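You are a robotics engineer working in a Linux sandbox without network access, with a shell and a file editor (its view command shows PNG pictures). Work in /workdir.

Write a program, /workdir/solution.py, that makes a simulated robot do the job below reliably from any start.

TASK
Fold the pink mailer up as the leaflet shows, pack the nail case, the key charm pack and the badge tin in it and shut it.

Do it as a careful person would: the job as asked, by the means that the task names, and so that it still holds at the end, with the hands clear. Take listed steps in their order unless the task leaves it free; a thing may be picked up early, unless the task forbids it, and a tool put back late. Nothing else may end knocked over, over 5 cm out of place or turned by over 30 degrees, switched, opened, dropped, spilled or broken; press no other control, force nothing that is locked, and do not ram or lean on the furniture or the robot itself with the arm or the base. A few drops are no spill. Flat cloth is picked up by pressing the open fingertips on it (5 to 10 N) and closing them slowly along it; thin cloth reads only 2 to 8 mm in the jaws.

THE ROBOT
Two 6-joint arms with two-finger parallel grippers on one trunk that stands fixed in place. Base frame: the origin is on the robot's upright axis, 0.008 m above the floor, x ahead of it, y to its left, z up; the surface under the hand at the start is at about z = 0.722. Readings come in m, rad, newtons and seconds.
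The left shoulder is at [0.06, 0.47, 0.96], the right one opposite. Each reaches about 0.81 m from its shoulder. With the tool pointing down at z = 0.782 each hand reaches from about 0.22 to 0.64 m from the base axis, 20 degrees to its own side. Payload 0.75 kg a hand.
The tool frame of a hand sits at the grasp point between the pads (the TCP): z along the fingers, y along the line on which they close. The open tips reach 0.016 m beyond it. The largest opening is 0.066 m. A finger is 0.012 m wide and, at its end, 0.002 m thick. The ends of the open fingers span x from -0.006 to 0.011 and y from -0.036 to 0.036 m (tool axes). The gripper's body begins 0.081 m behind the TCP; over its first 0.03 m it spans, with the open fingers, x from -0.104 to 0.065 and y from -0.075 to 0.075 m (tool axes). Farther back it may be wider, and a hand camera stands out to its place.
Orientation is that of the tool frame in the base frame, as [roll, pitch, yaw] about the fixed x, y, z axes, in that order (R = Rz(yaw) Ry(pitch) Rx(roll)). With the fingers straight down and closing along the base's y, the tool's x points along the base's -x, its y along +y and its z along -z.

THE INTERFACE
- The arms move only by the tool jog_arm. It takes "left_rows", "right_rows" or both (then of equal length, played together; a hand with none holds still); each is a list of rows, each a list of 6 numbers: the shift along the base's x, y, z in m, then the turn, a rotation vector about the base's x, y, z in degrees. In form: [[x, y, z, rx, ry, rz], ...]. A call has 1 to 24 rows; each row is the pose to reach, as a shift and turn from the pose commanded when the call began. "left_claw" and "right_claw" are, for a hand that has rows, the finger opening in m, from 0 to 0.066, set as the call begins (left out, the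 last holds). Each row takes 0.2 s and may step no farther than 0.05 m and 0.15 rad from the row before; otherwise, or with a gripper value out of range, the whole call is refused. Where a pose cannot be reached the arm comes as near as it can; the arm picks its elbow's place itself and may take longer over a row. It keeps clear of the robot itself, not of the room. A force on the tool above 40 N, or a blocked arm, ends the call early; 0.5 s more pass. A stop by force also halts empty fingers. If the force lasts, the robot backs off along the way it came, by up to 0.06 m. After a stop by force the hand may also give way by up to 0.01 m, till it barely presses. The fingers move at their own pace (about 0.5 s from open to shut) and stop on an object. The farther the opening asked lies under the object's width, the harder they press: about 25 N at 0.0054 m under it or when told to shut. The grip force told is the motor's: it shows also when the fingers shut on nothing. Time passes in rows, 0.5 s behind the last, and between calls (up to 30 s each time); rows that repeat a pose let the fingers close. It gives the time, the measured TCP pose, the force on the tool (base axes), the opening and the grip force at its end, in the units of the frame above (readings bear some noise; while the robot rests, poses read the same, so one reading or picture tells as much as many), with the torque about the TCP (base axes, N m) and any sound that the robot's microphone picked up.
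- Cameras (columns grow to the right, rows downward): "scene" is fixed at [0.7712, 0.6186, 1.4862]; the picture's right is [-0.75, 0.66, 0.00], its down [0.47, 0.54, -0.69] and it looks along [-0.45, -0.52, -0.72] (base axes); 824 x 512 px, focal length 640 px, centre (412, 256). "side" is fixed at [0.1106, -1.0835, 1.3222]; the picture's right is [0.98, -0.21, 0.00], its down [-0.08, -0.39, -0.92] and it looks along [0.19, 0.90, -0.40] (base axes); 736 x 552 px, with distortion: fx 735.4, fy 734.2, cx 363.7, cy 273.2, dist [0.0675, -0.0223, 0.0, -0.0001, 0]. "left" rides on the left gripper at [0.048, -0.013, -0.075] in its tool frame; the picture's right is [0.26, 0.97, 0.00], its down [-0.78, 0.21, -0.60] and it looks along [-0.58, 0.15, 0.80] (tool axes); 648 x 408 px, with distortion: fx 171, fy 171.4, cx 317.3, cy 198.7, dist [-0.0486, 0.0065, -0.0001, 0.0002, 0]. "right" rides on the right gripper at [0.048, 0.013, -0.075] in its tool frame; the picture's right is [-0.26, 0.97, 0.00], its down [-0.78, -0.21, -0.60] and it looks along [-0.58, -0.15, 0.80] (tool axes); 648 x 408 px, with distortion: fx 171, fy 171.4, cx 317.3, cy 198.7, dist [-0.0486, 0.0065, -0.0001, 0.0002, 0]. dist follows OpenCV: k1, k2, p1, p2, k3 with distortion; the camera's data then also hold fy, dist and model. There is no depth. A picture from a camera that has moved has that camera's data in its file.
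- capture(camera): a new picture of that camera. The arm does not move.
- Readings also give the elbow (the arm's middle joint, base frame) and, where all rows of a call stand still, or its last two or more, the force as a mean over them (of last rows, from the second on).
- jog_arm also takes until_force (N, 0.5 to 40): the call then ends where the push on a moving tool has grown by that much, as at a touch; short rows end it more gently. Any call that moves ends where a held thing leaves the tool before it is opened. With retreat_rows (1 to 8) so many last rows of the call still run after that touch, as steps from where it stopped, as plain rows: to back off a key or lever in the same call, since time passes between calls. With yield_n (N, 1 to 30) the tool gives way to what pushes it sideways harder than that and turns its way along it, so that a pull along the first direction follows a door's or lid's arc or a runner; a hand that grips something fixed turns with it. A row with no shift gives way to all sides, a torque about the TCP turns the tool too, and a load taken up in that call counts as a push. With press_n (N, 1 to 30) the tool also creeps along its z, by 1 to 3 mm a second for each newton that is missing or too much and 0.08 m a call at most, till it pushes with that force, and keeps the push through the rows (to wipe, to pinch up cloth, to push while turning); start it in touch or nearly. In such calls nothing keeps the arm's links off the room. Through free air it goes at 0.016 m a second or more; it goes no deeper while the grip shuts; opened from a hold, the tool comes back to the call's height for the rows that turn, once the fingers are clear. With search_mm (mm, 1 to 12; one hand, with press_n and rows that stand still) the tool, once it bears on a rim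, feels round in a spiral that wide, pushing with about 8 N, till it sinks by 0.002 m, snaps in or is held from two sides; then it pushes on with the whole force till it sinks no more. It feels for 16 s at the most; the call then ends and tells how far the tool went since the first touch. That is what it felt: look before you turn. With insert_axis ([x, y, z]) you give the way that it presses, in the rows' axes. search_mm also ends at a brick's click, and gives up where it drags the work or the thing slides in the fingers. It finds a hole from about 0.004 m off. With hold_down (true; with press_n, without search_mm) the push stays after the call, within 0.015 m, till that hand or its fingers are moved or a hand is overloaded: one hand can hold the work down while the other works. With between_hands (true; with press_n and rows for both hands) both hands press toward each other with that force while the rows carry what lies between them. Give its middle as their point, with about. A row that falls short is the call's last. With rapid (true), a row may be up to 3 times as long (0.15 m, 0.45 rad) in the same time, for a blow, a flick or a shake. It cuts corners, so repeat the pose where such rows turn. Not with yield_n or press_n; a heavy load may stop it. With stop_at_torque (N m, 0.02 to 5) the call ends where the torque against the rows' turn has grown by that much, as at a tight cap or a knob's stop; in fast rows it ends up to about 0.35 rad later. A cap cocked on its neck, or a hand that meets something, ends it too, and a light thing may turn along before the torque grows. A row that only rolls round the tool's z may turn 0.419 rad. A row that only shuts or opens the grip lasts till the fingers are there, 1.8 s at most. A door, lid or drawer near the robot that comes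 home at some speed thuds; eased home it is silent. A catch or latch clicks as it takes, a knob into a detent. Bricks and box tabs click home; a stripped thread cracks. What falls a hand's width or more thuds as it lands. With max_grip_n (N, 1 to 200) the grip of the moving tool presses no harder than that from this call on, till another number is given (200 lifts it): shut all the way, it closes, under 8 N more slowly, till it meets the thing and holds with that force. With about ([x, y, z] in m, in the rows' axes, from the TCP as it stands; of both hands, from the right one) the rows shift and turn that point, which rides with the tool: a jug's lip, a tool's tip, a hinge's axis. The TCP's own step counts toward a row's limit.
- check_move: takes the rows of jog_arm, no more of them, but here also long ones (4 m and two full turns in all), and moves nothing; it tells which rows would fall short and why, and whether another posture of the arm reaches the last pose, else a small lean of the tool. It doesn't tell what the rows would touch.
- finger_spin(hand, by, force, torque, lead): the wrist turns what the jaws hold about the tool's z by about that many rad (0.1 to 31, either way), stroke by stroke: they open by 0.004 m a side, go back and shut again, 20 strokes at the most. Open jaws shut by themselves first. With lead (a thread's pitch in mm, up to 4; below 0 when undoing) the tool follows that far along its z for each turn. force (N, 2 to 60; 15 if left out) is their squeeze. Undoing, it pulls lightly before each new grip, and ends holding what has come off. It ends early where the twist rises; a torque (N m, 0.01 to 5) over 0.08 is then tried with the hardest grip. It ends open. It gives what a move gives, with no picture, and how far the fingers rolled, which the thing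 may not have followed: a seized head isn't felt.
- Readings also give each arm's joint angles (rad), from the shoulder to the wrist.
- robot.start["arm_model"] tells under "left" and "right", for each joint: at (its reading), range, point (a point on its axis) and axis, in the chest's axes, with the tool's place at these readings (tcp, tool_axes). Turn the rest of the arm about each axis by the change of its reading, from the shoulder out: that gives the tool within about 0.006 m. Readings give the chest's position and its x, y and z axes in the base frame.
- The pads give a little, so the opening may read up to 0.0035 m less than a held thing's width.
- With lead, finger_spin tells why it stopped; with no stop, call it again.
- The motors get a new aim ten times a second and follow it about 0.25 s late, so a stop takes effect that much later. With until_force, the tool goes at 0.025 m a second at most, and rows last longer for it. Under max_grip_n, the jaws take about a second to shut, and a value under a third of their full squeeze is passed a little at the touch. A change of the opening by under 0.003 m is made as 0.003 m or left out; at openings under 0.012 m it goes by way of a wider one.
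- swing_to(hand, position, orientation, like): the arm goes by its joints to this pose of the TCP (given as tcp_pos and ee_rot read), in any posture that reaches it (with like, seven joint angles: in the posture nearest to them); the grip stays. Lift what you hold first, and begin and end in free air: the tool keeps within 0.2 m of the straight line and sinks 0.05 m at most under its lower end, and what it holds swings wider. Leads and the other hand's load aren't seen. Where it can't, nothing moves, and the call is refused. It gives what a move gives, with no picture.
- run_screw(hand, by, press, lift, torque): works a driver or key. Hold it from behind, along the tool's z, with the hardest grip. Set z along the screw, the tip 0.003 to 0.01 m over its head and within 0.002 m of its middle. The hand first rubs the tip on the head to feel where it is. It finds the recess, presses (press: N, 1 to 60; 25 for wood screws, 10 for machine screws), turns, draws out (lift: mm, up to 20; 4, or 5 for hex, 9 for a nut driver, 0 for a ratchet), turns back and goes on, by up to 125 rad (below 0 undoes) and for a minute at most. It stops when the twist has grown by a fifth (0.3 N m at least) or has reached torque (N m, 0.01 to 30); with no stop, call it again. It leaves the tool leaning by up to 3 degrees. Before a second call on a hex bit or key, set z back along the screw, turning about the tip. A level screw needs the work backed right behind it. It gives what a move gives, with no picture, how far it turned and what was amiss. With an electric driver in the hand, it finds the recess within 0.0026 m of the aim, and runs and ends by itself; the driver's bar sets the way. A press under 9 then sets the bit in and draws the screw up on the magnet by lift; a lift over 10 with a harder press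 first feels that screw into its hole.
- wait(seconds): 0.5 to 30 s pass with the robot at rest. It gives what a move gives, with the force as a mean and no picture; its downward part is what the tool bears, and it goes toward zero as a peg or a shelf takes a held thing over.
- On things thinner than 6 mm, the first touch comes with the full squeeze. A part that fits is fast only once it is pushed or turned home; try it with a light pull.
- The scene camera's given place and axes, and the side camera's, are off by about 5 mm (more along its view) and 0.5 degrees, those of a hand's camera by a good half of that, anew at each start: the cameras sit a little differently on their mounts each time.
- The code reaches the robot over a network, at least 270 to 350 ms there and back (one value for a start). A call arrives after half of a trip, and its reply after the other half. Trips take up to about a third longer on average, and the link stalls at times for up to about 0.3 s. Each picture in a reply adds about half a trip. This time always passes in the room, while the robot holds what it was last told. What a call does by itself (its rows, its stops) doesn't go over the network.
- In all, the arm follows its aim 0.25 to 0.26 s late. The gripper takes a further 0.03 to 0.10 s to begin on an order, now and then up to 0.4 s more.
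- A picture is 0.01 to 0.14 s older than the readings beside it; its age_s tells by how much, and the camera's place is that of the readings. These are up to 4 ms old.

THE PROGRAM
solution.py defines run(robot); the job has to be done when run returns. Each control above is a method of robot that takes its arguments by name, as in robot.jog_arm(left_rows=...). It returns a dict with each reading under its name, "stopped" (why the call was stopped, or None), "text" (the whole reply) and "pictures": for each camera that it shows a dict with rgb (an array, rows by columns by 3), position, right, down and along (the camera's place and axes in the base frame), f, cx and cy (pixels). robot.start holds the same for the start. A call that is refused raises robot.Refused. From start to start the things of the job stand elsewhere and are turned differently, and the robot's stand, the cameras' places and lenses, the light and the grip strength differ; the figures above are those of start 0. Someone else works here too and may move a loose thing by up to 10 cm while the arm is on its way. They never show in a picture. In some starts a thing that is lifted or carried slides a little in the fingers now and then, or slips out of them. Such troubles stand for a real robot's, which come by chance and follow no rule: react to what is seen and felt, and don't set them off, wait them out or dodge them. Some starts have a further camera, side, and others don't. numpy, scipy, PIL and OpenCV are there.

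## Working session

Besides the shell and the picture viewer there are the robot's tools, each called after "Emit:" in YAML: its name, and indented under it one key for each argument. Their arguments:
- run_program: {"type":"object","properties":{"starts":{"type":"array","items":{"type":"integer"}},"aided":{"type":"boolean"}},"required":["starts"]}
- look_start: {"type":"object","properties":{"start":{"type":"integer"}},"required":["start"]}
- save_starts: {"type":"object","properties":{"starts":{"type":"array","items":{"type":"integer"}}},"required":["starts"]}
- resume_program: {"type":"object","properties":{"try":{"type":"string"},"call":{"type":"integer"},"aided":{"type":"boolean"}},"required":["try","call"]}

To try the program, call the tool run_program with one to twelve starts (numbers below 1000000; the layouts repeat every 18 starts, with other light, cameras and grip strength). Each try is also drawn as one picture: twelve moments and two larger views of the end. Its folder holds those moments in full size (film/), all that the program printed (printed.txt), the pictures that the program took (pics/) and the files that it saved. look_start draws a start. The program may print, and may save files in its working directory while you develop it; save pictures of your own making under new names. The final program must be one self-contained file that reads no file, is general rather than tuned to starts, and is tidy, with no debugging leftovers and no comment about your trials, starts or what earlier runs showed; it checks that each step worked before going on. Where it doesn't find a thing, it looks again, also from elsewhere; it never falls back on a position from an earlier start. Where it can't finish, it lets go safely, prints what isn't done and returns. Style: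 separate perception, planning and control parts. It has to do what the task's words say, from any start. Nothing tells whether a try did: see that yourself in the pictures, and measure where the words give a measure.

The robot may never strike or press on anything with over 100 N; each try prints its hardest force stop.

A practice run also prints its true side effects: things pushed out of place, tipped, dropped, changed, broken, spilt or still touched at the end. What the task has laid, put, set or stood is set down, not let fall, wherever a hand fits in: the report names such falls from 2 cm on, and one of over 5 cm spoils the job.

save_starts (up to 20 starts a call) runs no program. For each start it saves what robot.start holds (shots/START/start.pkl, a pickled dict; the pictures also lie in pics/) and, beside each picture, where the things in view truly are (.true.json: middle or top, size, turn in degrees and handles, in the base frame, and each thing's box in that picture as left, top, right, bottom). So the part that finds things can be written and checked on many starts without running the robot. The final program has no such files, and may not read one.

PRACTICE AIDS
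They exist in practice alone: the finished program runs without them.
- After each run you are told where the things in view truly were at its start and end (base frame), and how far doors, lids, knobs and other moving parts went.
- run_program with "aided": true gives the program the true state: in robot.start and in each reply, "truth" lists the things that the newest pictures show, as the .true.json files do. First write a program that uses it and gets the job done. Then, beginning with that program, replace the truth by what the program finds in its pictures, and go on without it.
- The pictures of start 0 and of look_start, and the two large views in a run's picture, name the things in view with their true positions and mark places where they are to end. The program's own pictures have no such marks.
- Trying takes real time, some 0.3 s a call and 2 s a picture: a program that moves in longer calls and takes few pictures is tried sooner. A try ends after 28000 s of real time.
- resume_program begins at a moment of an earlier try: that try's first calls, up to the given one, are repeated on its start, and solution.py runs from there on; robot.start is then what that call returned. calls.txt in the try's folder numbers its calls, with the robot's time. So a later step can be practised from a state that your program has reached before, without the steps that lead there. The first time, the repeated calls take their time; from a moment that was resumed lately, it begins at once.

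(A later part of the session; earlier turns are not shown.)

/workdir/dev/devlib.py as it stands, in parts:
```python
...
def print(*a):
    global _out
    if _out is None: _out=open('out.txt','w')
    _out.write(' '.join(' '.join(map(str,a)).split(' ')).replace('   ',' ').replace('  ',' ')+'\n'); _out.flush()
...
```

```bash
cd /workdir && ls && wc -l src/* dev/*
```

```text
__pycache__
dev
pics
runs
shots
solution.py
src
start0
view
   95 src/10_kin.py
   65 src/20_model.py
  189 src/30_control.py
  152 src/40_vision.py
   21 dev/a1.py
   13 dev/a2.py
   26 dev/a3.py
   11 dev/a4.py
   32 dev/a5.py
   17 dev/a6.py
    7 dev/build.sh
   42 dev/devlib.py
   15 dev/e1.py
   22 dev/e2.py
   23 dev/e3.py
   20 dev/e4.py
   24 dev/e5.py
   35 dev/e6.py
   61 dev/flatfit.py
   31 dev/geo.py
   27 dev/kin.py
   85 dev/lib0.py
   17 dev/mont.py
   20 dev/ortho.py
    8 dev/ortho2.py
   10 dev/showlog.py
   17 dev/survey.py
 1085 total
```

```bash
cd /workdir && cat src/10_kin.py src/20_model.py src/30_control.py
```

```text
import cv2
import numpy as np
from scipy.optimize import least_squares
from scipy.spatial.transform import Rotation

# ----------------------------------------------------------------------------
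# Geometry and arm kinematics
# ----------------------------------------------------------------------------

MM = 1e-3
HANDS = ("left", "right")
SIDE = {"left": 1, "right": -1}
DOWN = np.diag([-1.0, 1.0, -1.0])
TIP = np.array([0.0033, 0, 0.016])
UPPER_ARM = (0.05955, 0.3)
FOREARM = 0.3
WRIST_TO_TCP = 0.1997
JOINT_LOW = np.array([-3.05, -1.81, 0.035, -3.05, -1.83, -3.05])
JOINT_HIGH = np.array([3.05, 1.221, 3.10, 3.05, 2.19, 3.05])


def rot(axis, angle):
    """Rotation matrix about the x (0), y (1) or z (2) axis; the angle is in rad."""
    c, s = np.cos(angle), np.sin(angle)
    if axis == 0:
        return np.array([[1, 0, 0], [0, c, -s], [0, s, c]])
    if axis == 1:
        return np.array([[c, 0, s], [0, 1, 0], [-s, 0, c]])
    return np.array([[c, -s, 0], [s, c, 0], [0, 0, 1]])


def rx(degrees):
    return rot(0, np.radians(degrees))


def ry(degrees):
    return rot(1, np.radians(degrees))


def rz(degrees):
    return rot(2, np.radians(degrees))


def exp_rot(vector):
    return cv2.Rodrigues(np.asarray(vector, float))[0]


def log_rot(matrix):
    return Rotation.from_matrix(matrix).as_rotvec()


def shoulder(hand):
    return np.array([0.06, 0.47 * SIDE[hand], 0.96])


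def chain(hand, q):
    """Places of shoulder, elbow, wrist and TCP, the six joint axes and the tool's axes."""
    r1 = rot(2, q[0])
    r2 = r1 @ rot(1, q[1])
    r3 = r2 @ rot(1, q[2])
    r4 = r3 @ rot(2, q[3])
    r5 = r4 @ rot(1, q[4])
    base = shoulder(hand)
    elbow = base + r2 @ [UPPER_ARM[0], 0, UPPER_ARM[1]]
    wrist = elbow + r3[:, 2] * FOREARM
    tcp = wrist + r5[:, 2] * WRIST_TO_TCP
    axes = np.array([r1[:, 2], r1[:, 1], r1[:, 1], r3[:, 2], r4[:, 1], r5[:, 2]])
    return np.array([base, elbow, wrist, tcp]), axes, r5 @ rot(2, q[5])


def forward(hand, q):
    points, _, tool = chain(hand, q)
    return points[3], tool


def jacobian(hand, q):
    points, axes, _ = chain(hand, q)
    return np.vstack([np.cross(axes, points[3] - points[[0, 0, 1, 2, 2, 2]]).T, axes.T])


def inverse(hand, tcp, tool):
    """Joint angles for a TCP pose, elbow up and wrist bent forward; None beyond reach."""
    wrist = tcp - tool[:, 2] * WRIST_TO_TCP - shoulder(hand)
    upper, bend = np.hypot(*UPPER_ARM), np.arctan2(*UPPER_ARM)
    span = np.linalg.norm(wrist)
    if not 0.05 < span < upper + FOREARM - 1e-4:
        return None
    q1 = np.arctan2(wrist[1], wrist[0])
    lift = np.arccos((upper ** 2 + span ** 2 - FOREARM ** 2) / (2 * upper * span))
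    q2 = np.arctan2(np.hypot(wrist[0], wrist[1]), wrist[2]) - lift - bend
    q3 = np.pi + bend - np.arccos((upper ** 2 + FOREARM ** 2 - span ** 2) / (2 * upper * FOREARM))
    m = (rot(2, q1) @ rot(1, q2 + q3)).T @ tool
    return np.array([q1, q2, q3, np.arctan2(m[1, 2], m[0, 2]), np.arccos(np.clip(m[2, 2], -1, 1)),
                     np.arctan2(m[2, 1], -m[2, 0])])


# ----------------------------------------------------------------------------
# The mailer: a tree of flat panels. Its frame has u toward the lid, v to the
# left and z up from the table; lengths are in mm and angles in degrees.
# ----------------------------------------------------------------------------

CARD = 3.0
BASE_U, BASE_V = 59.0, 98.4
WALL = 63.0
EAR_V = 95.0
LID_V = 86.8
LID_U = BASE_U + WALL
TUCK_U = 236.4


def mirrored(half):
    """An outline that is symmetric in v, from its left half."""
    return list(half) + [(u, -v) for u, v in reversed(half)]


def mailer_panels():
    """name -> (parent, a point of the crease, its axis, outline in the flat blank)."""
    panels = {
        "base": (None, (0, 0), (0, 0), mirrored([(BASE_U, BASE_V), (-BASE_U, BASE_V)])),
        "front": ("base", (-BASE_U, 0), (0, 1),
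                  mirrored([(-BASE_U, EAR_V), (-LID_U, EAR_V), (-LID_U, 10.5), (-114.6, 7.4), (-111.7, 2)])),
        "back": ("base", (BASE_U, 0), (0, -1), mirrored([(LID_U, EAR_V), (BASE_U, EAR_V)])),
        "lid": ("back", (LID_U, 0), (0, -1), mirrored([(TUCK_U, LID_V), (LID_U, LID_V)])),
        "tuck": ("lid", (TUCK_U, 0), (0, -1),
                 mirrored([(293, 64), (291.6, 71), (287.5, 77.5), (281, 82), (274, 83.8), (TUCK_U, 83.8)])),
    }
    ear = [(62, EAR_V), (119.5, EAR_V), (117, 124), (103, 149.5), (66, 149.5), (62.5, 146)]
    wing = [(124, LID_V), (228.5, LID_V), (210, 141), (171.5, 141), (152, 128), (134, 111), (129.5, 104), (125.5, 95)]
    for hand, s in SIDE.items():
        def own(points, flip=1, s=s):
            return [(u * flip, v * s) for u, v in points][::s * flip]
        outer, top = BASE_V + WALL, BASE_V + WALL + 7
        panels.update({
            hand + " front ear": ("front", (0, s * EAR_V), (s, 0), own(ear, -1)),
            hand + " back ear": ("back", (0, s * EAR_V), (s, 0), own(ear)),
            hand + " wing": ("lid", (0, s * LID_V), (s, 0), own(wing)),
            hand + " outer": ("base", (0, s * BASE_V), (s, 0),
                              own([(-60.4, BASE_V), (60.4, BASE_V), (60.4, outer), (-60.4, outer)])),
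            hand + " top": (hand + " outer", (0, s * outer), (s, 0),
                            own([(-56.5, outer), (56.5, outer), (56.5, top), (-56.5, top)])),
            hand + " inner": (hand + " top", (0, s * top), (s, 0),
                              own([(-56.5, top), (56.5, top), (53.5, 229), (-53.5, 229)])),
        })
    return panels


PANELS = mailer_panels()


def panel_frames(folds):
    """name -> (R, t): takes a point of the flat blank (z from its mid-plane) to the mailer's frame."""
    frames = {"base": (np.eye(3), np.array([0, 0, CARD / 2]))}
    for name, (parent, point, axis, _) in PANELS.items():
        if parent:
            r, t = frames[parent]
            turn = rx(folds.get(name, 0) * axis[0]) if axis[0] else ry(folds.get(name, 0) * axis[1])
            crease = np.array([*point, 0.0])
            frames[name] = (r @ turn, t + r @ (crease - turn @ crease))
    return frames


# ----------------------------------------------------------------------------
# Control: true fingertip paths -> jog rows, with the joints' sag and friction fed forward
# ----------------------------------------------------------------------------

ROW_TIME = 0.2
SAG = np.array([0, 3.1, 1.85, 14, 8, 50]) * 1e-3
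FRICTION = np.array([3.0, 7.6, 7.7, 2.7, 3.6, 3.8]) * 1e-3
FRICTION_BY_LOAD = np.array([0, 1.4, 0, 0, 0, 0]) * 1e-3
STIFFNESS = np.array([150, 265, 260, 100, 150, 50])
OPEN = 0.066


class Trouble(Exception):
    """A step that cannot be done as planned."""


def gravity_load(hand, q):
    points, axes, tool = chain(hand, q)
    pivots = points[[0, 0, 1, 2, 2, 2]]
    lumps = ((points[1], 1.0, 2), (points[2], 0.5, 3), (points[2] + tool @ [-0.01, 0, 0.09], 0.8, 6))
    load = np.zeros(6)
    for place, mass, carriers in lumps:
        lever = place - pivots[:carriers]
        load[:carriers] += 9.8 * mass * (lever[:, 0] * axes[:carriers, 1] - lever[:, 1] * axes[:carriers, 0])
    return load


class Arm:
    """One arm's calibration and state. A pose is (place of the fingertips' middle, tool axes)."""

    def __init__(self, hand, reply):
        self.hand = hand
        self.offset = np.zeros(6)
        self.mount = np.zeros(6)
        self.claw = reply[hand + "_grip_width"]
        self.read(reply)
        self.take_over()

    def read(self, reply):
        self.tcp = np.array(reply[self.hand + "_tcp_pos"])
        self.tool = Rotation.from_euler("xyz", reply[self.hand + "_ee_rot"]).as_matrix()
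        self.q = inverse(self.hand, self.tcp, self.tool)
        self.force = np.array(reply.get(self.hand + "_mean force", reply[self.hand + "_ft_force"]))
        self.width = reply[self.hand + "_grip_width"]

    def take_over(self):
        """The robot's command is the measured pose."""
        self.command = (self.tcp, self.tool)
        self.aim = self.q
        self.lean = np.zeros(6)
        self.push = np.zeros(3)

    def true_pose(self, q):
        tcp, tool = forward(self.hand, q + self.offset)
        return tcp + tool @ TIP, tool

    @property
    def pose(self):
        return self.true_pose(self.q)

    @property
    def aimed(self):
        return self.true_pose(self.aim)

    def joints(self, pose):
        """The joint readings that give a true pose; None where the arm cannot get there."""
        q = inverse(self.hand, pose[0] - pose[1] @ TIP, pose[1])
        if q is None:
            return None
        q = q - self.offset
        inside = np.all(q > JOINT_LOW + 0.02) and np.all(q < JOINT_HIGH - 0.02)
        return q if inside and q[2] > 0.36 and q[4] > 0.12 else None

    def push_torque(self, q):
        lever = forward(self.hand, q)[1] @ TIP
        return jacobian(self.hand, q).T @ np.r_[self.push, np.cross(lever, self.push)]

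    def command_for(self, q, lean):
        load = gravity_load(self.hand, q)
        lead = lean * (FRICTION + FRICTION_BY_LOAD * abs(load)) - SAG * load
        if self.push.any():
            lead = lead + self.push_torque(q) / STIFFNESS
        return forward(self.hand, q + lead)


def blend(a, b, t):
    return a[0] + (b[0] - a[0]) * t, exp_rot(log_rot(b[1] @ a[1].T) * t) @ a[1]


def gap(a, b):
    return np.linalg.norm(b[0] - a[0]), np.linalg.norm(log_rot(b[1] @ a[1].T))


class Rig:
    """Both arms and the cameras."""

    def __init__(self, robot):
        self.robot = robot
        self.reply = robot.start
        self.arms = {hand: Arm(hand, robot.start) for hand in HANDS}

    def __getitem__(self, hand):
        return self.arms[hand]

    def note(self, reply):
        self.reply = reply
        for arm in self.arms.values():
            arm.read(reply)

    def anchor(self, hand):
        """Makes the commanded pose known, by a swing to where the hand stands in free air."""
        arm = self[hand]
        command = arm.command_for(arm.q, np.zeros(6))
        angles = Rotation.from_matrix(command[1]).as_euler("xyz")
        self.note(self.robot.swing_to(hand=hand, position=command[0].tolist(), orientation=angles.tolist()))
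        arm.take_over()
        arm.command = command

    def sample(self, paths, speed, turn_speed):
        """Rows (aimed joints, friction lean, command) for each hand; waypoints are passed together."""
        rows = {h: [(self[h].aim, self[h].lean, self[h].command)] for h in paths}
        now = {h: self[h].aimed for h in paths}

        def add(states):
            new = {h: (q, lean, self[h].command_for(q, lean)) for h, (q, lean) in states.items()}
            parts = max(max(np.divide(gap(rows[h][-1][2], new[h][2]), (0.048, 0.14))) for h in new)
            for h, (q, lean, command) in new.items():
                last = rows[h][-1][2]
                rows[h] += [(q, lean, blend(last, command, t)) for t in np.linspace(0, 1, int(parts) + 2)[1:]]

        for k in range(max(map(len, paths.values()))):
            goal = {h: path[min(k, len(path) - 1)] for h, path in paths.items()}
            seconds = max(max(np.divide(gap(now[h], goal[h]), (speed, turn_speed))) for h in paths)
            count = int(seconds / ROW_TIME + 0.8) or 1
            for i in range(1, count + 1):
                states, sharp = {}, False
                for h in paths:
                    q = self[h].joints(blend(now[h], goal[h], i / count))
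                    if q is None or abs(q - rows[h][-1][0]).max() > 2:
                        raise Trouble(f"the {h} hand cannot reach {np.round(goal[h][0], 3)}")
                    step = q - rows[h][-1][0]
                    lean = np.clip(rows[h][-1][1] + step / 0.001, -1, 1)
                    sharp |= bool(np.any((abs(lean - rows[h][-1][1]) * abs(step))[1:3] > 0.008))
                    states[h] = (q, lean)
                if sharp and i == 1:
                    add({h: (rows[h][-1][0], states[h][1]) for h in paths})
                add(states)
            now = goal
        return {h: r[1:] for h, r in rows.items()}

    def move(self, paths, speed=0.15, turn_speed=0.65, claws=None, dwell=0, **options):
        """Takes each hand's fingertips through its poses; the claws are set as the move begins."""
        paths = {h: [p] if isinstance(p, tuple) else list(p) for h, p in paths.items()}
        claws = dict(claws or {})
        for h in claws:
            paths.setdefault(h, [self[h].aimed])
        rows = {h: r + r[-1:] * dwell for h, r in self.sample(paths, speed, turn_speed).items()}
        for first in range(0, len(next(iter(rows.values()))), 24):
            order = dict(options)
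            for h, all_rows in rows.items():
                tcp, tool = self[h].command
                order[h + "_rows"] = [np.r_[p - tcp, np.degrees(log_rot(r @ tool.T))].tolist()
                                      for _, _, (p, r) in all_rows[first:first + 24]]
                if h in claws:
                    order[h + "_claw"] = self[h].claw = float(claws.pop(h))
            self.note(self.robot.jog_arm(**order))
            for h, all_rows in rows.items():
                self[h].aim, self[h].lean, self[h].command = all_rows[first:first + 24][-1]
            if self.reply["stopped"] or "out of reach" in self.reply["text"]:
                for arm in self.arms.values():
                    arm.take_over()
                raise Trouble(self.reply["stopped"] or "a hand fell short of its path")

    def press(self, forces, **options):
        """Leans the hands down on what they touch with so many newtons, till they are told 0."""
        for hand, force in forces.items():
            arm = self[hand]
            arm.push = np.array([0, 0, -force])
            arm.lean = np.tanh(arm.push_torque(arm.aim) / 0.4)
        self.move({hand: self[hand].aimed for hand in forces}, dwell=2, **options)

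    def look(self, name):
        """A new picture; a hand's camera is placed by that arm's calibration."""
        view = View(self.robot.capture(camera=name)["pictures"][name], name)
        if name in HANDS:
            view.ride(self[name])
        return view
```

```bash
cd /workdir && cat src/40_vision.py dev/devlib.py dev/build.sh dev/e5.py dev/e6.py
```

```text
# ----------------------------------------------------------------------------
# Perception: cameras, the flat blank's outline, and the arms' calibration on it
# ----------------------------------------------------------------------------

class View:
    """A picture with its camera."""

    def __init__(self, picture, name):
        self.name = name
        self.rgb = np.asarray(picture["rgb"], np.uint8)
        self.place = np.array(picture["position"], float)
        self.axes = Rotation.from_matrix(np.array([picture[k] for k in ("right", "down", "along")]).T).as_matrix()
        self.focal = np.array([picture["f"], picture.get("fy", picture["f"])], float)
        self.centre = np.array([picture["cx"], picture["cy"]], float)
        self.dist = np.array(picture.get("dist", np.zeros(5)), float)

    def ride(self, arm):
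        self.q = arm.q
        self.seat = (arm.tool.T @ (self.place - arm.tcp), arm.tool.T @ self.axes)
        self.place, self.axes = self.carried(arm.offset, arm.mount)

    def carried(self, offset, mount):
        tcp, tool = forward(self.name, self.q + offset)
        return tcp + tool @ (self.seat[0] + mount[:3]), tool @ exp_rot(mount[3:]) @ self.seat[1]

    def project(self, points, shift=None):
        """Pixels of base-frame points (nan outside the lens), for the camera moved by a small twist."""
        place, axes = self.place, self.axes
        if shift is not None:
            place, axes = place + shift[:3], exp_rot(shift[3:]) @ axes
        d = (points - place) @ axes
        depth = np.where(np.hypot(d[..., 0], d[..., 1]) < 2.7 * d[..., 2], d[..., 2], np.nan)
        x, y = d[..., 0] / depth, d[..., 1] / depth
        k1, k2, p1, p2, k3 = self.dist
        r = x * x + y * y
        gain = 1 + r * (k1 + r * (k2 + r * k3))
        bent = [x * gain + 2 * p1 * x * y + p2 * (r + 2 * x * x), y * gain + p1 * (r + 2 * y * y) + 2 * p2 * x * y]
        return np.stack(bent, -1) * self.focal + self.centre


def sample_image(image, pixels):
    """Values of a float picture at a 2-d array of pixels; nan outside it."""
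    grid = np.nan_to_num(pixels, nan=-99).astype(np.float32)
    return cv2.remap(image, grid, None, cv2.INTER_LINEAR, borderValue=(np.nan,) * 4)


class Frame:
    """Where the mailer lies: the middle of its base, on the table, and its heading in degrees."""

    def __init__(self, origin, heading):
        self.origin = np.array(origin, float)
        self.heading = heading
        self.axes = rz(heading)

    def world(self, local):
        return self.origin + np.asarray(local, float) @ self.axes.T * MM

    def local(self, world):
        return (world - self.origin) @ self.axes / MM

    def pose(self, local, tool=DOWN):
        return self.world(local), self.axes @ tool


def blank_outline():
    """Points on the flat blank's rim and their outward normals."""
    shapes = [np.array(panel[3], np.float32) for panel in PANELS.values()]
    found = []
    for shape in shapes:
        for a, b in zip(shape, np.roll(shape, -1, 0)):
            length = np.linalg.norm(b - a)
            along = (b - a) / length
            normal = np.array([along[1], -along[0]])
            for t in np.arange(2.5, length - 2, 4):
                p = a + along * t
                on_tab = abs(p[1]) > 228 and 17 < abs(p[0]) < 45
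                if not on_tab and all(cv2.pointPolygonTest(s, (p + normal * e).tolist(), False) < 0
                                      for s in shapes for e in (1, 4, 8)):
                    found.append([[*p, CARD], [*normal, 0]])
    return np.array(found).transpose(1, 0, 2)


RIM_POINTS, RIM_NORMALS = blank_outline()


def unit(vectors):
    return vectors / np.maximum(np.linalg.norm(vectors, axis=-1, keepdims=True), 1e-12)


def rim_offsets(view, smooth, frame, reach):
    """Finds the blank's rim near its expected place: points, picture normals, offsets in px."""
    points, normals = frame.world(RIM_POINTS), RIM_NORMALS @ frame.axes.T
    points[:, 2] -= CARD / 2 * MM * (((view.place - points) * normals).sum(1) > 0)
    pixels = view.project(points)
    along = unit(view.project(points + np.cross([0, 0, 1], normals) * 1e-4) - pixels)
    across = np.c_[-along[:, 1], along[:, 0]]
    steps = np.arange(-reach - 3, reach + 3.01, 0.5)
    colour = sample_image(smooth, pixels[:, None] + across[:, None] * steps[:, None])
    pink, light = colour[..., 0] - colour[..., 1], colour.max(2)
    drop = np.nan_to_num(pink[:, 4:-8] - pink[:, 8:-4], nan=-99)
    i, k = np.arange(len(drop)), drop[:, 1:-1].argmax(1) + 1
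    good = (drop[i, k] > 12) & (light[i, k + 12] > 0.4 * light[i, k]) & (pink[i, k + 12] < 0.4 * pink[i, k])
    good &= pink[i, k] > 15
    bend = np.minimum(drop[i, k - 1] - 2 * drop[i, k] + drop[i, k + 1], -1e-6)
    offsets = steps[k + 6] + 0.25 * np.clip((drop[i, k - 1] - drop[i, k + 1]) / bend, -2, 2)
    return points[good], across[good], offsets[good]


def fit_camera_to_blank(view, frame, reaches=(24, 20, 16, 12, 9, 7, 5, 4, 3, 3)):
    """Moves the view's camera till the blank's rim fits. Gives the information matrix and the support."""
    smooth = cv2.GaussianBlur(view.rgb.astype(np.float32), (0, 0), 0.7)
    place, axes = view.place, view.axes
    prior = np.diag(1 / np.repeat([0.02, 0.1], 3) ** 2)
    for reach in reaches:
        points, across, offsets = rim_offsets(view, smooth, frame, reach)
        pixels = view.project(points)
        slopes = np.nan_to_num([((view.project(points, e) - pixels) * across).sum(1) for e in np.eye(6) * 1e-5]).T
        slopes /= 1e-5
        moved = np.r_[view.place - place, log_rot(view.axes @ axes.T)]
        shift, scale = np.zeros(6), max(0.5, reach / 5)
        for _ in range(6):
            weights = (1 + ((offsets - slopes @ shift) / scale) ** 2) ** -1.5 / scale ** 2
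            information = slopes.T @ (slopes * weights[:, None])
            shift = np.linalg.solve(information + prior, slopes.T @ (weights * offsets) - prior @ moved)
        view.place, view.axes = view.place + shift[:3], exp_rot(shift[3:]) @ view.axes
    return information + prior * 1e-3, int(np.sum(abs(offsets - slopes @ shift) < 0.8))


def solve_calibration(fits, frame):
    """Joint offsets and camera seats of both arms, and the blank's frame, from views fitted to it."""
    roots = [np.linalg.cholesky(information / 12).T for _, information in fits]
    spread = np.r_[np.tile(np.r_[np.radians([1.5, 1, 1, 4, 3, 4]), [0.003] * 3, np.radians([0.3] * 3)], 2),
                   0.03, 0.03, 0.02, 0.1]

    def misfits(x):
        turn, out = rot(2, x[27]), []
        for (view, _), root in zip(fits, roots):
            own = x[:12] if view.name == "left" else x[12:24]
            place, axes = view.carried(own[:6], own[6:])
            place = turn.T @ (place - frame.origin - x[24:27]) + frame.origin
            out.append(root @ np.r_[place - view.place, log_rot(turn.T @ axes @ view.axes.T)])
        return np.array(out)

    weights, x = np.ones(len(fits)), np.zeros(28)
    for _ in range(4):
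        x = least_squares(lambda y: np.r_[(misfits(y) * weights[:, None]).ravel(), y / spread], x,
                          x_scale=spread, method="lm").x
        errors = np.linalg.norm(misfits(x), axis=1)
        weights = 1 / (1 + (errors / max(4.0, 2 * np.median(errors))) ** 2)
    return x[:24].reshape(2, 2, 6), Frame(frame.origin + x[24:27], frame.heading + np.degrees(x[27])), errors


# ---------------- development aids ----------------
import pickle, os, traceback
np.set_printoptions(precision=1,suppress=True,linewidth=170)
_out=None
def print(*a):
    global _out
    if _out is None: _out=open('out.txt','w')
    _out.write(' '.join(' '.join(map(str,a)).split(' ')).replace('   ',' ').replace('  ',' ')+'\n'); _out.flush()
class Spy:
    def __init__(s,robot):
        s.robot=robot; s.start=robot.start; s.Refused=robot.Refused; s.log=[('start',{},robot.start)]; s.T={}; s.n=0; s.take(robot.start)
    def take(s,r):
        s.fresh={t['name']:t for t in r.get('truth',[])}; s.T.update(s.fresh)
    def __getattr__(s,k):
        def f(**kw):
            r=getattr(s.robot,k)(**kw); s.n+=1; s.log.append((k,kw,r)); s.take(r)
            extra=[l for l in r['text'].split('\n') if not l.startswith(('time_s','left_','right_','chest','left joints','right joints','stops so','taken'))]
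            if extra: print('NOTE',s.n,extra)
            if k=='capture': cv2.imwrite(f"c{s.n:03d}_{kw['camera']}.png",r['pictures'][kw['camera']]['rgb'][...,::-1])
            return r
        return f
    def save(s): pickle.dump(s.log,open('log.pkl','wb'))
    def frame(s):
        m=s.T['pink mailer']; return Frame(np.r_[m['centre'][:2],m['foot_top_z'][0]],m['yaw']+90)
    def angles(s):
        m=s.T.get('pink mailer',{})
        return f"{m.get('centre')} y{m.get('yaw',0)+90} t{m.get('tilt')} "+' '.join(''.join(w[0] for w in n.split()[2:])+('=' if n in s.fresh else '~')+f"{t['now']:.0f}" for n,t in sorted(s.T.items()) if 'now' in t and abs(t['now'])>0.5)
def checkpoint(spy,rig,tag,**k):
    st=dict(arms={h:dict(vars(a)) for h,a in rig.arms.items()},T=spy.T,n=spy.n,**k)
    pickle.dump(st,open(f'ck_{tag}.pkl','wb')); print('CHECKPOINT',tag,'call',spy.n)
def restore(spy,rig):
    import base64
    st=pickle.loads(base64.b64decode(STATE))
    for h in HANDS: vars(rig[h]).update(st['arms'][h])
    spy.T=st['T']; spy.n=st['n']
    return st
def run(robot):
    spy=Spy(robot)
    try: main(spy)
    except Exception: print(traceback.format_exc())
    finally: spy.save()
#!/bin/bash
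# build.sh [experiment.py [checkpoint.pkl]]
cd /workdir
cat src/*.py > solution.py
if [ -n "$1" ]; then cat dev/devlib.py $1 >> solution.py; fi
if [ -n "$2" ]; then echo "STATE='$(base64 -w0 $2)'" >> solution.py; fi
python3 -m py_compile solution.py
CAL=[((60,40,130),(0,0,0)),((130,110,100),(-35,-10,0)),((40,60,100),(-45,0,40)),((60,160,120),(0,20,70)),((60,30,120),(-20,-15,-50)),((80,200,90),(10,-10,30))]
def main(spy):
    rig=Rig(spy); F=spy.frame()
    for h in HANDS: rig.anchor(h)
    park={h:(np.array([0.33,SIDE[h]*0.36,0.98]),DOWN) for h in HANDS}
    rig.move(park)
    fits=[]
    for h,s in SIDE.items():
        for (u,v,z),(a,b,c) in CAL:
            try: rig.move({h:(F.origin+np.array([u,v*s,z])*MM,rx(a*s)@ry(b)@rz(c*s)@DOWN)},dwell=2)
            except Trouble as e: print(e); continue
            view=rig.look(h); H,n=fit_camera_to_blank(view,F); fits.append((view,H)); print(h,n)
        rig.move({h:park[h]})
    x,F2,err=solve_calibration(fits,F)
    print(np.degrees(x[:,0]),x[:,1]*1000,(F2.origin-F.origin)*1000,F2.heading,F.heading,err)
    for h,c in zip(HANDS,x): rig[h].offset,rig[h].mount=c
    checkpoint(spy,rig,'cal',F=(F2.origin,F2.heading))
    F=F2
    for h,s in SIDE.items():
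        R=rx(-25*s)@DOWN
        rig.move({h:[F.pose((0,s*250,60),R),F.pose((0,s*250,8),R)]},claws={h:0})
        for z in (6,4,2,1,0,-1,-2,-4,-6,-9,-12,-6,0,3,6):
            rig.move({h:F.pose((0,s*250,z),R)},speed=0.03); print(z,F.local(rig[h].pose[0]),rig[h].force)
        rig.move({h:F.pose((0,s*250,60),R)})
def main(spy):
    rig=Rig(spy); st=restore(spy,rig); F=Frame(*st['F'])
    def off(R): return -R[:,1]*op/2
    def RP(u,v,z,R):
        p,RR=F.pose((u,v,z),R); return (p-off(RR),RR)
    def show(t):
        p,R=rig['right'].pose
        print(spy.n,t,'R',F.local(p+off(R)),rig['right'].force,spy.angles())
    RL=rx(-35)@ry(-15)@DOWN
    c0=np.array(spy.T['pink mailer']['centre'])
    o0=F.origin.copy()
    for name,u,vh,L,tilt,hu in (('wing',190,87,54,12,160),('ear',85,95,54.5,30,85),('side',0,98.4,130.6,30,0)):
      try:
        op=0.04; F.origin=o0+np.array(spy.T['pink mailer']['centre'])-c0
        RR=rx(tilt)@DOWN; e=-vh-L
        rig.move({'left':[F.pose((hu,40,40),RL),F.pose((hu,40,12),RL)],'right':[RP(u,e-3,40,RR),RP(u,e-3,7,RR)]},claws={'left':0,'right':op})
        rig.move({'left':F.pose((hu,40,5),RL),'right':RP(u,e-3,0,RR)},0.02)
        rig.press({'left':8,'right':2}); show(name); rig['right'].push*=0
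        p,R=rig['right'].pose; z=F.local(p+off(R))[2]
        if name=='wing':
            op=0.026; rig.move({},claws={'right':op},dwell=2); r0=L-4
        elif name=='ear':
            rig.move({'left':F.pose((hu,33,5),RL)},0.02); r0=L-4; F.origin=F.world((0,-7,0))
        else:
            rig.move({'right':RP(u,e+3,z+2,RR)},0.02); r0=L-3
        rig.look('right'); show('loaded')
        for a in (6,20,45,70,90):
            r=r0-2-a/8
            rig.move({'right':RP(u,-vh-r*np.cos(np.radians(a)),z+r*np.sin(np.radians(a)),RR)},0.04)
            if a in(6,20,90): rig.look('right')
            show(a)
        rig.move({'right':[RP(u,-vh-L-10,L-10,RR),RP(u,-vh-L-10,140,RR)]}); rig.look('right'); show('rel')
        spy.wait(seconds=10);rig.look('right'); show('10s')
      except Trouble as ex: print(ex)
      rig['left'].push*=0;rig.move({'left':F.pose((hu,40,40),RL),'right':RP(u,-vh-L-10,140,RR)})
```

View /workdir/runs/011_start11/film.png

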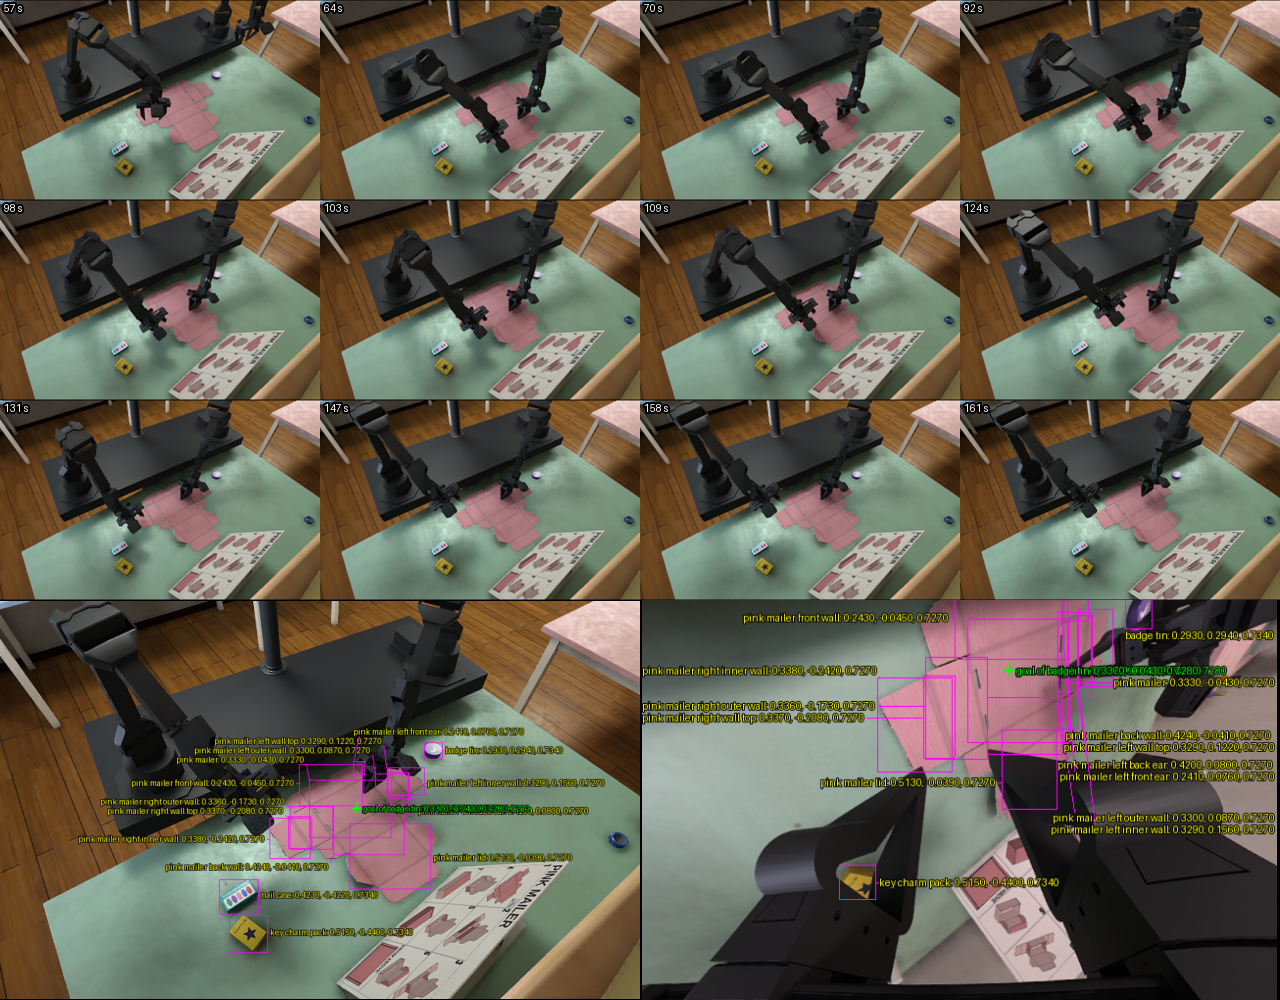

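```bash
cd /workdir && cat runs/011_start11/out.txt; ls runs/011_start11 shots/11 shots/11/pics; cat dev/mont.py; python3 -c "
import json
for t in json.load(open('shots/11/pics/000_scene.true.json')) if isinstance(json.load(open('shots/11/pics/000_scene.true.json')),list) else json.load(open('shots/11/pics/000_scene.true.json')).get('things'): print(t)
" | cut -c1-400
```

```text
32 wing R [ 189.5 -143.8 0.5] [-3.5 -1.5 7. ] [0.329, -0.037, 0.727] y-2.0 t0 
34 loaded R [ 190.4 -140.3 0.5] [-6.4 -5. 6.1] [0.329, -0.037, 0.727] y-2.0 t0 
36 6 R [ 190.4 -140.  3.5] [ 7.1 -0.4 -8.9] [0.329, -0.037, 0.727] y-2.0 t0 rlw=3
38 20 R [ 191.1 -139. 10.8] [-3.4 -5.7 -8.9] [0.33, -0.038, 0.727] y-2.0 t0 rlw=11
39 45 R [ 196. -129.9 28.7] [-3.6 -8.8 -6.3] [0.332, -0.04, 0.727] y0.0 t0 rlw=31
40 70 R [ 200.4 -114. 44.4] [-19.5 -21.4 11.8] [0.333, -0.042, 0.727] y1.0 t0 rlw=53
42 90 R [199.7 -89.5 55. ] [-15.3 -14.3 13.8] [0.334, -0.043, 0.727] y1.0 t0 rlw=82
44 rel R [ 190.4 -151.4 139. ] [-1.6 0.5 -8.9] [0.334, -0.043, 0.727] y1.0 t0 rlw=41
46 10s R [ 190.4 -151.4 139. ] [-1.6 0.5 -8.9] [0.334, -0.043, 0.727] y1.0 t0 rlw=41
50 ear R [ 87.5 -152.9 0.8] [6.2 0.9 6.2] [0.333, -0.042, 0.727] y1.0 t0 rlw=41
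52 loaded R [ 87.6 -146.  0.7] [6.3 0.6 5.8] [0.335, -0.045, 0.727] y1.0 t0 rlw=41
54 6 R [ 85.2 -141.4 7.9] [ 6.3 2.8 -8.8] [0.335, -0.046, 0.727] y1.0 t0 rlw=41
56 20 R [ 83.8 -138.8 16.2] [-2.8 -2.3 -9.3] [0.335, -0.046, 0.727] y1.0 t0 rlw=41
57 45 R [ 84.3 -125.9 30. ] [-4. -2.5 -8.6] [0.335, -0.046, 0.727] y1.0 t0 rlw=41
58 70 R [ 83. -109. 38.1] [-11.5 -7.4 3.4] [0.335, -0.046, 0.727] y1.0 t0 rlw=41
60 90 R [ 84.3 -95.1 38.6] [-12.5 -8.3 4.9] [0.335, -0.046, 0.727] y1.0 t0 rlw=41
62 rel R [ 86.2 -160. 139.4] [-1.6 -0.4 -8.3] [0.335, -0.046, 0.727] y1.0 t0 rlw=41
64 10s R [ 86.2 -160. 139.4] [-1.6 -0.4 -8.3] [0.335, -0.046, 0.727] y1.0 t0 rlw=41
68 side R [ 3. -232.4 0.4] [ 6.6 -1. 7.5] [0.334, -0.045, 0.727] y1.0 t0 rlw~41
70 loaded R [ 0.6 -229.  1. ] [-2.7 -6.7 -8.2] [0.334, -0.045, 0.727] y1.0 t0 rlw~41
72 6 R [ 0.5 -227.8 10.9] [-3.4 -7.6 -8.6] [0.334, -0.045, 0.727] y1.0 t0 riw=3 rlw~41 row=2 rwt=3
74 20 R [ -0.2 -214.7 41.5] [ -3.3 -1.9 -10.4] [0.334, -0.044, 0.727] y1.0 t0 rlw~41
75 45 R [ -0.9 -184.9 84.4] [-1.4 -1.3 -9.8] [0.334, -0.044, 0.727] y1.0 t0 rlw~41
76 70 R [ -0.3 -138.4 110. ] [-6.8 -5.5 -3.8] [0.334, -0.044, 0.727] y1.0 t0 rlw~41
78 90 R [ 1.7 -98.8 115.7] [-10.3 -9.2 1.2] [0.334, -0.044, 0.727] y1.0 t0 rlw~41
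80 rel R [ -0.8 -240.6 139.2] [ -0.4 1.7 -10.6] [0.334, -0.044, 0.727] y1.0 t0 rlw~41
82 10s R [ -0.8 -240.6 139.2] [ -0.4 1.7 -10.6] [0.334, -0.044, 0.727] y1.0 t0 rlw~41
runs/011_start11:
c034_right.png
c036_right.png
c038_right.png
c042_right.png
c044_right.png
c046_right.png
c052_right.png
c054_right.png
c056_right.png
c060_right.png
c062_right.png
c064_right.png
c070_right.png
c072_right.png
c074_right.png
c078_right.png
c080_right.png
c082_right.png
calls.txt
film
film.png
log.pkl
out.txt
pics
printed.txt
solution.py

shots/11:
pics
start.pkl

shots/11/pics:
000_left.json
000_left.png
000_left.true.json
000_right.json
000_right.png
000_right.true.json
000_scene.json
000_scene.png
000_scene.true.json
000_side.json
000_side.png
000_side.true.json
import sys,glob,cv2,numpy as np
def montage(ims,cols,out,labels=None):
    h=max(i.shape[0] for i in ims);w=max(i.shape[1] for i in ims)
    M=np.zeros((h*((len(ims)+cols-1)//cols),w*cols,3),np.uint8)
    for k,i in enumerate(ims):
        y,x=k//cols*h,k%cols*w
        M[y:y+i.shape[0],x:x+i.shape[1]]=i
        if labels: cv2.putText(M,labels[k],(x+3,y+14),0,0.5,(0,255,255),1,cv2.LINE_AA)
    cv2.imwrite(out,M)
if __name__=='__main__':
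    cols=int(sys.argv[1]);sc=float(sys.argv[2]);fs=sys.argv[3:]
    crop=None
    if ',' in fs[0]: crop=list(map(int,fs[0].split(',')));fs=fs[1:]
    ims=[cv2.imread(f) for f in fs]
    if crop: ims=[i[crop[1]:crop[3],crop[0]:crop[2]] for i in ims]
    ims=[cv2.resize(i,None,fx=sc,fy=sc,interpolation=cv2.INTER_AREA if sc<1 else cv2.INTER_CUBIC) for i in ims]
    montage(ims,cols,'/workdir/view/a.png',[f.split('/')[-3][-9:]+' '+f.split('/')[-1][:-4] for f in fs])
{'name': 'pink mailer', 'centre': [0.329, -0.038, 0.727], 'size': [0.196, 0.118, 0.003], 'yaw': -92.0, 'tilt': 0, 'foot_top_z': [0.725, 0.728], 'box': [400, 226, 504, 300]}
{'name': 'nail case', 'centre': [0.423, -0.422, 0.734], 'size': [0.082, 0.044, 0.017], 'yaw': -85.0, 'tilt': 0, 'foot_top_z': [0.725, 0.742], 'box': [282, 358, 332, 402]}
{'name': 'pink mailer inside', 'top': [0.333, -0.038, 0.728], 'size': [0.152, 0.091], 'yaw': -92.0}
{'name': 'key charm pack', 'centre': [0.515, -0.44, 0.734], 'size': [0.048, 0.07, 0.018], 'yaw': -65.0, 'tilt': 0, 'foot_top_z': [0.725, 0.743], 'box': [295, 404, 344, 452]}
{'name': 'badge tin', 'centre': [0.293, 0.294, 0.734], 'size': [0.054, 0.054, 0.018], 'yaw': 176.0, 'tilt': 0, 'foot_top_z': [0.725, 0.743], 'box': [546, 182, 569, 203]}
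{'name': 'pink mailer left outer wall', 'centre': [0.334, 0.092, 0.727], 'moves': 'turns', 'axis': [1.0, -0.03, 0.0], 'pivot': [0.333, 0.061, 0.727], 'now': -0.0, 'shut_open': [90.0, 0.0], 'box': [475, 216, 528, 263]}
{'name': 'pink mailer left wall top', 'centre': [0.335, 0.127, 0.727], 'moves': 'turns', 'axis': [1.0, -0.03, 0.0], 'pivot': [0.335, 0.124, 0.727], 'now': 0.0, 'shut_open': [90.0, 0.0], 'box': [498, 216, 529, 251]}
{'name': 'pink mailer left back ear', 'centre': [0.423, 0.08, 0.727], 'handles': [[0.42, 0.101, 0.727]], 'moves': 'turns', 'axis': [1.0, -0.03, 0.0], 'pivot': [0.424, 0.054, 0.727], 'now': 0.0, 'shut_open': [90.0, 0.0], 'box': [504, 255, 535, 284]}
{'name': 'pink mailer left front ear', 'centre': [0.245, 0.087, 0.727], 'handles': [[0.249, 0.107, 0.727]], 'moves': 'turns', 'axis': [1.0, -0.03, 0.0], 'pivot': [0.242, 0.06, 0.727], 'now': -0.0, 'shut_open': [90.0, 0.0], 'box': [460, 205, 491, 226]}
{'name': 'pink mailer left inner wall', 'centre': [0.336, 0.161, 0.727], 'handles': [[0.337, 0.185, 0.727]], 'moves': 'turns', 'axis': [1.0, -0.03, 0.0], 'pivot': [0.335, 0.13, 0.727], 'now': 0.0, 'shut_open': [90.0, 0.0], 'box': [500, 208, 550, 250]}
{'name': 'pink mailer back wall', 'centre': [0.42, -0.041, 0.727], 'moves': 'turns', 'axis': [-0.03, -1.0, 0.0], 'pivot': [0.388, -0.04, 0.727], 'now': -0.0, 'shut_open': [90.0, 0.0], 'box': [428, 263, 520, 323]}
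{'name': 'pink mailer right inner wall', 'centre': [0.323, -0.237, 0.727], 'handles': [[0.322, -0.26, 0.727]], 'moves': 'turns', 'axis': [-1.0, 0.03, 0.0], 'pivot': [0.324, -0.206, 0.727], 'now': 0.0, 'shut_open': [90.0, 0.0], 'box': [347, 272, 396, 324]}
{'name': 'pink mailer front wall', 'centre': [0.239, -0.034, 0.727], 'moves': 'turns', 'axis': [0.03, 1.0, 0.0], 'pivot': [0.27, -0.036, 0.727], 'now': 0.0, 'shut_open': [90.0, 0.0], 'box': [399, 209, 473, 258]}
{'name': 'pink mailer right wall top', 'centre': [0.324, -0.202, 0.727], 'moves': 'turns', 'axis': [-1.0, 0.03, 0.0], 'pivot': [0.324, -0.199, 0.727], 'now': 0.0, 'shut_open': [90.0, 0.0], 'box': [372, 271, 399, 313]}
{'name': 'pink mailer right back ear', 'centre': [0.414, -0.162, 0.727], 'handles': [[0.41, -0.182, 0.727]], 'moves': 'turns', 'axis': [-1.0, 0.03, 0.0], 'pivot': [0.417, -0.136, 0.727], 'now': 0.0, 'shut_open': [90.0, 0.0], 'box': [407, 300, 443, 328]}
{'name': 'pink mailer left lid wing', 'centre': [0.513, 0.066, 0.727], 'handles': [[0.526, 0.089, 0.727]], 'moves': 'turns', 'axis': [1.0, -0.03, 0.0], 'pivot': [0.51, 0.043, 0.727], 'now': 0.0, 'shut_open': [90.0, 0.0], 'box': [518, 285, 564, 325]}
```

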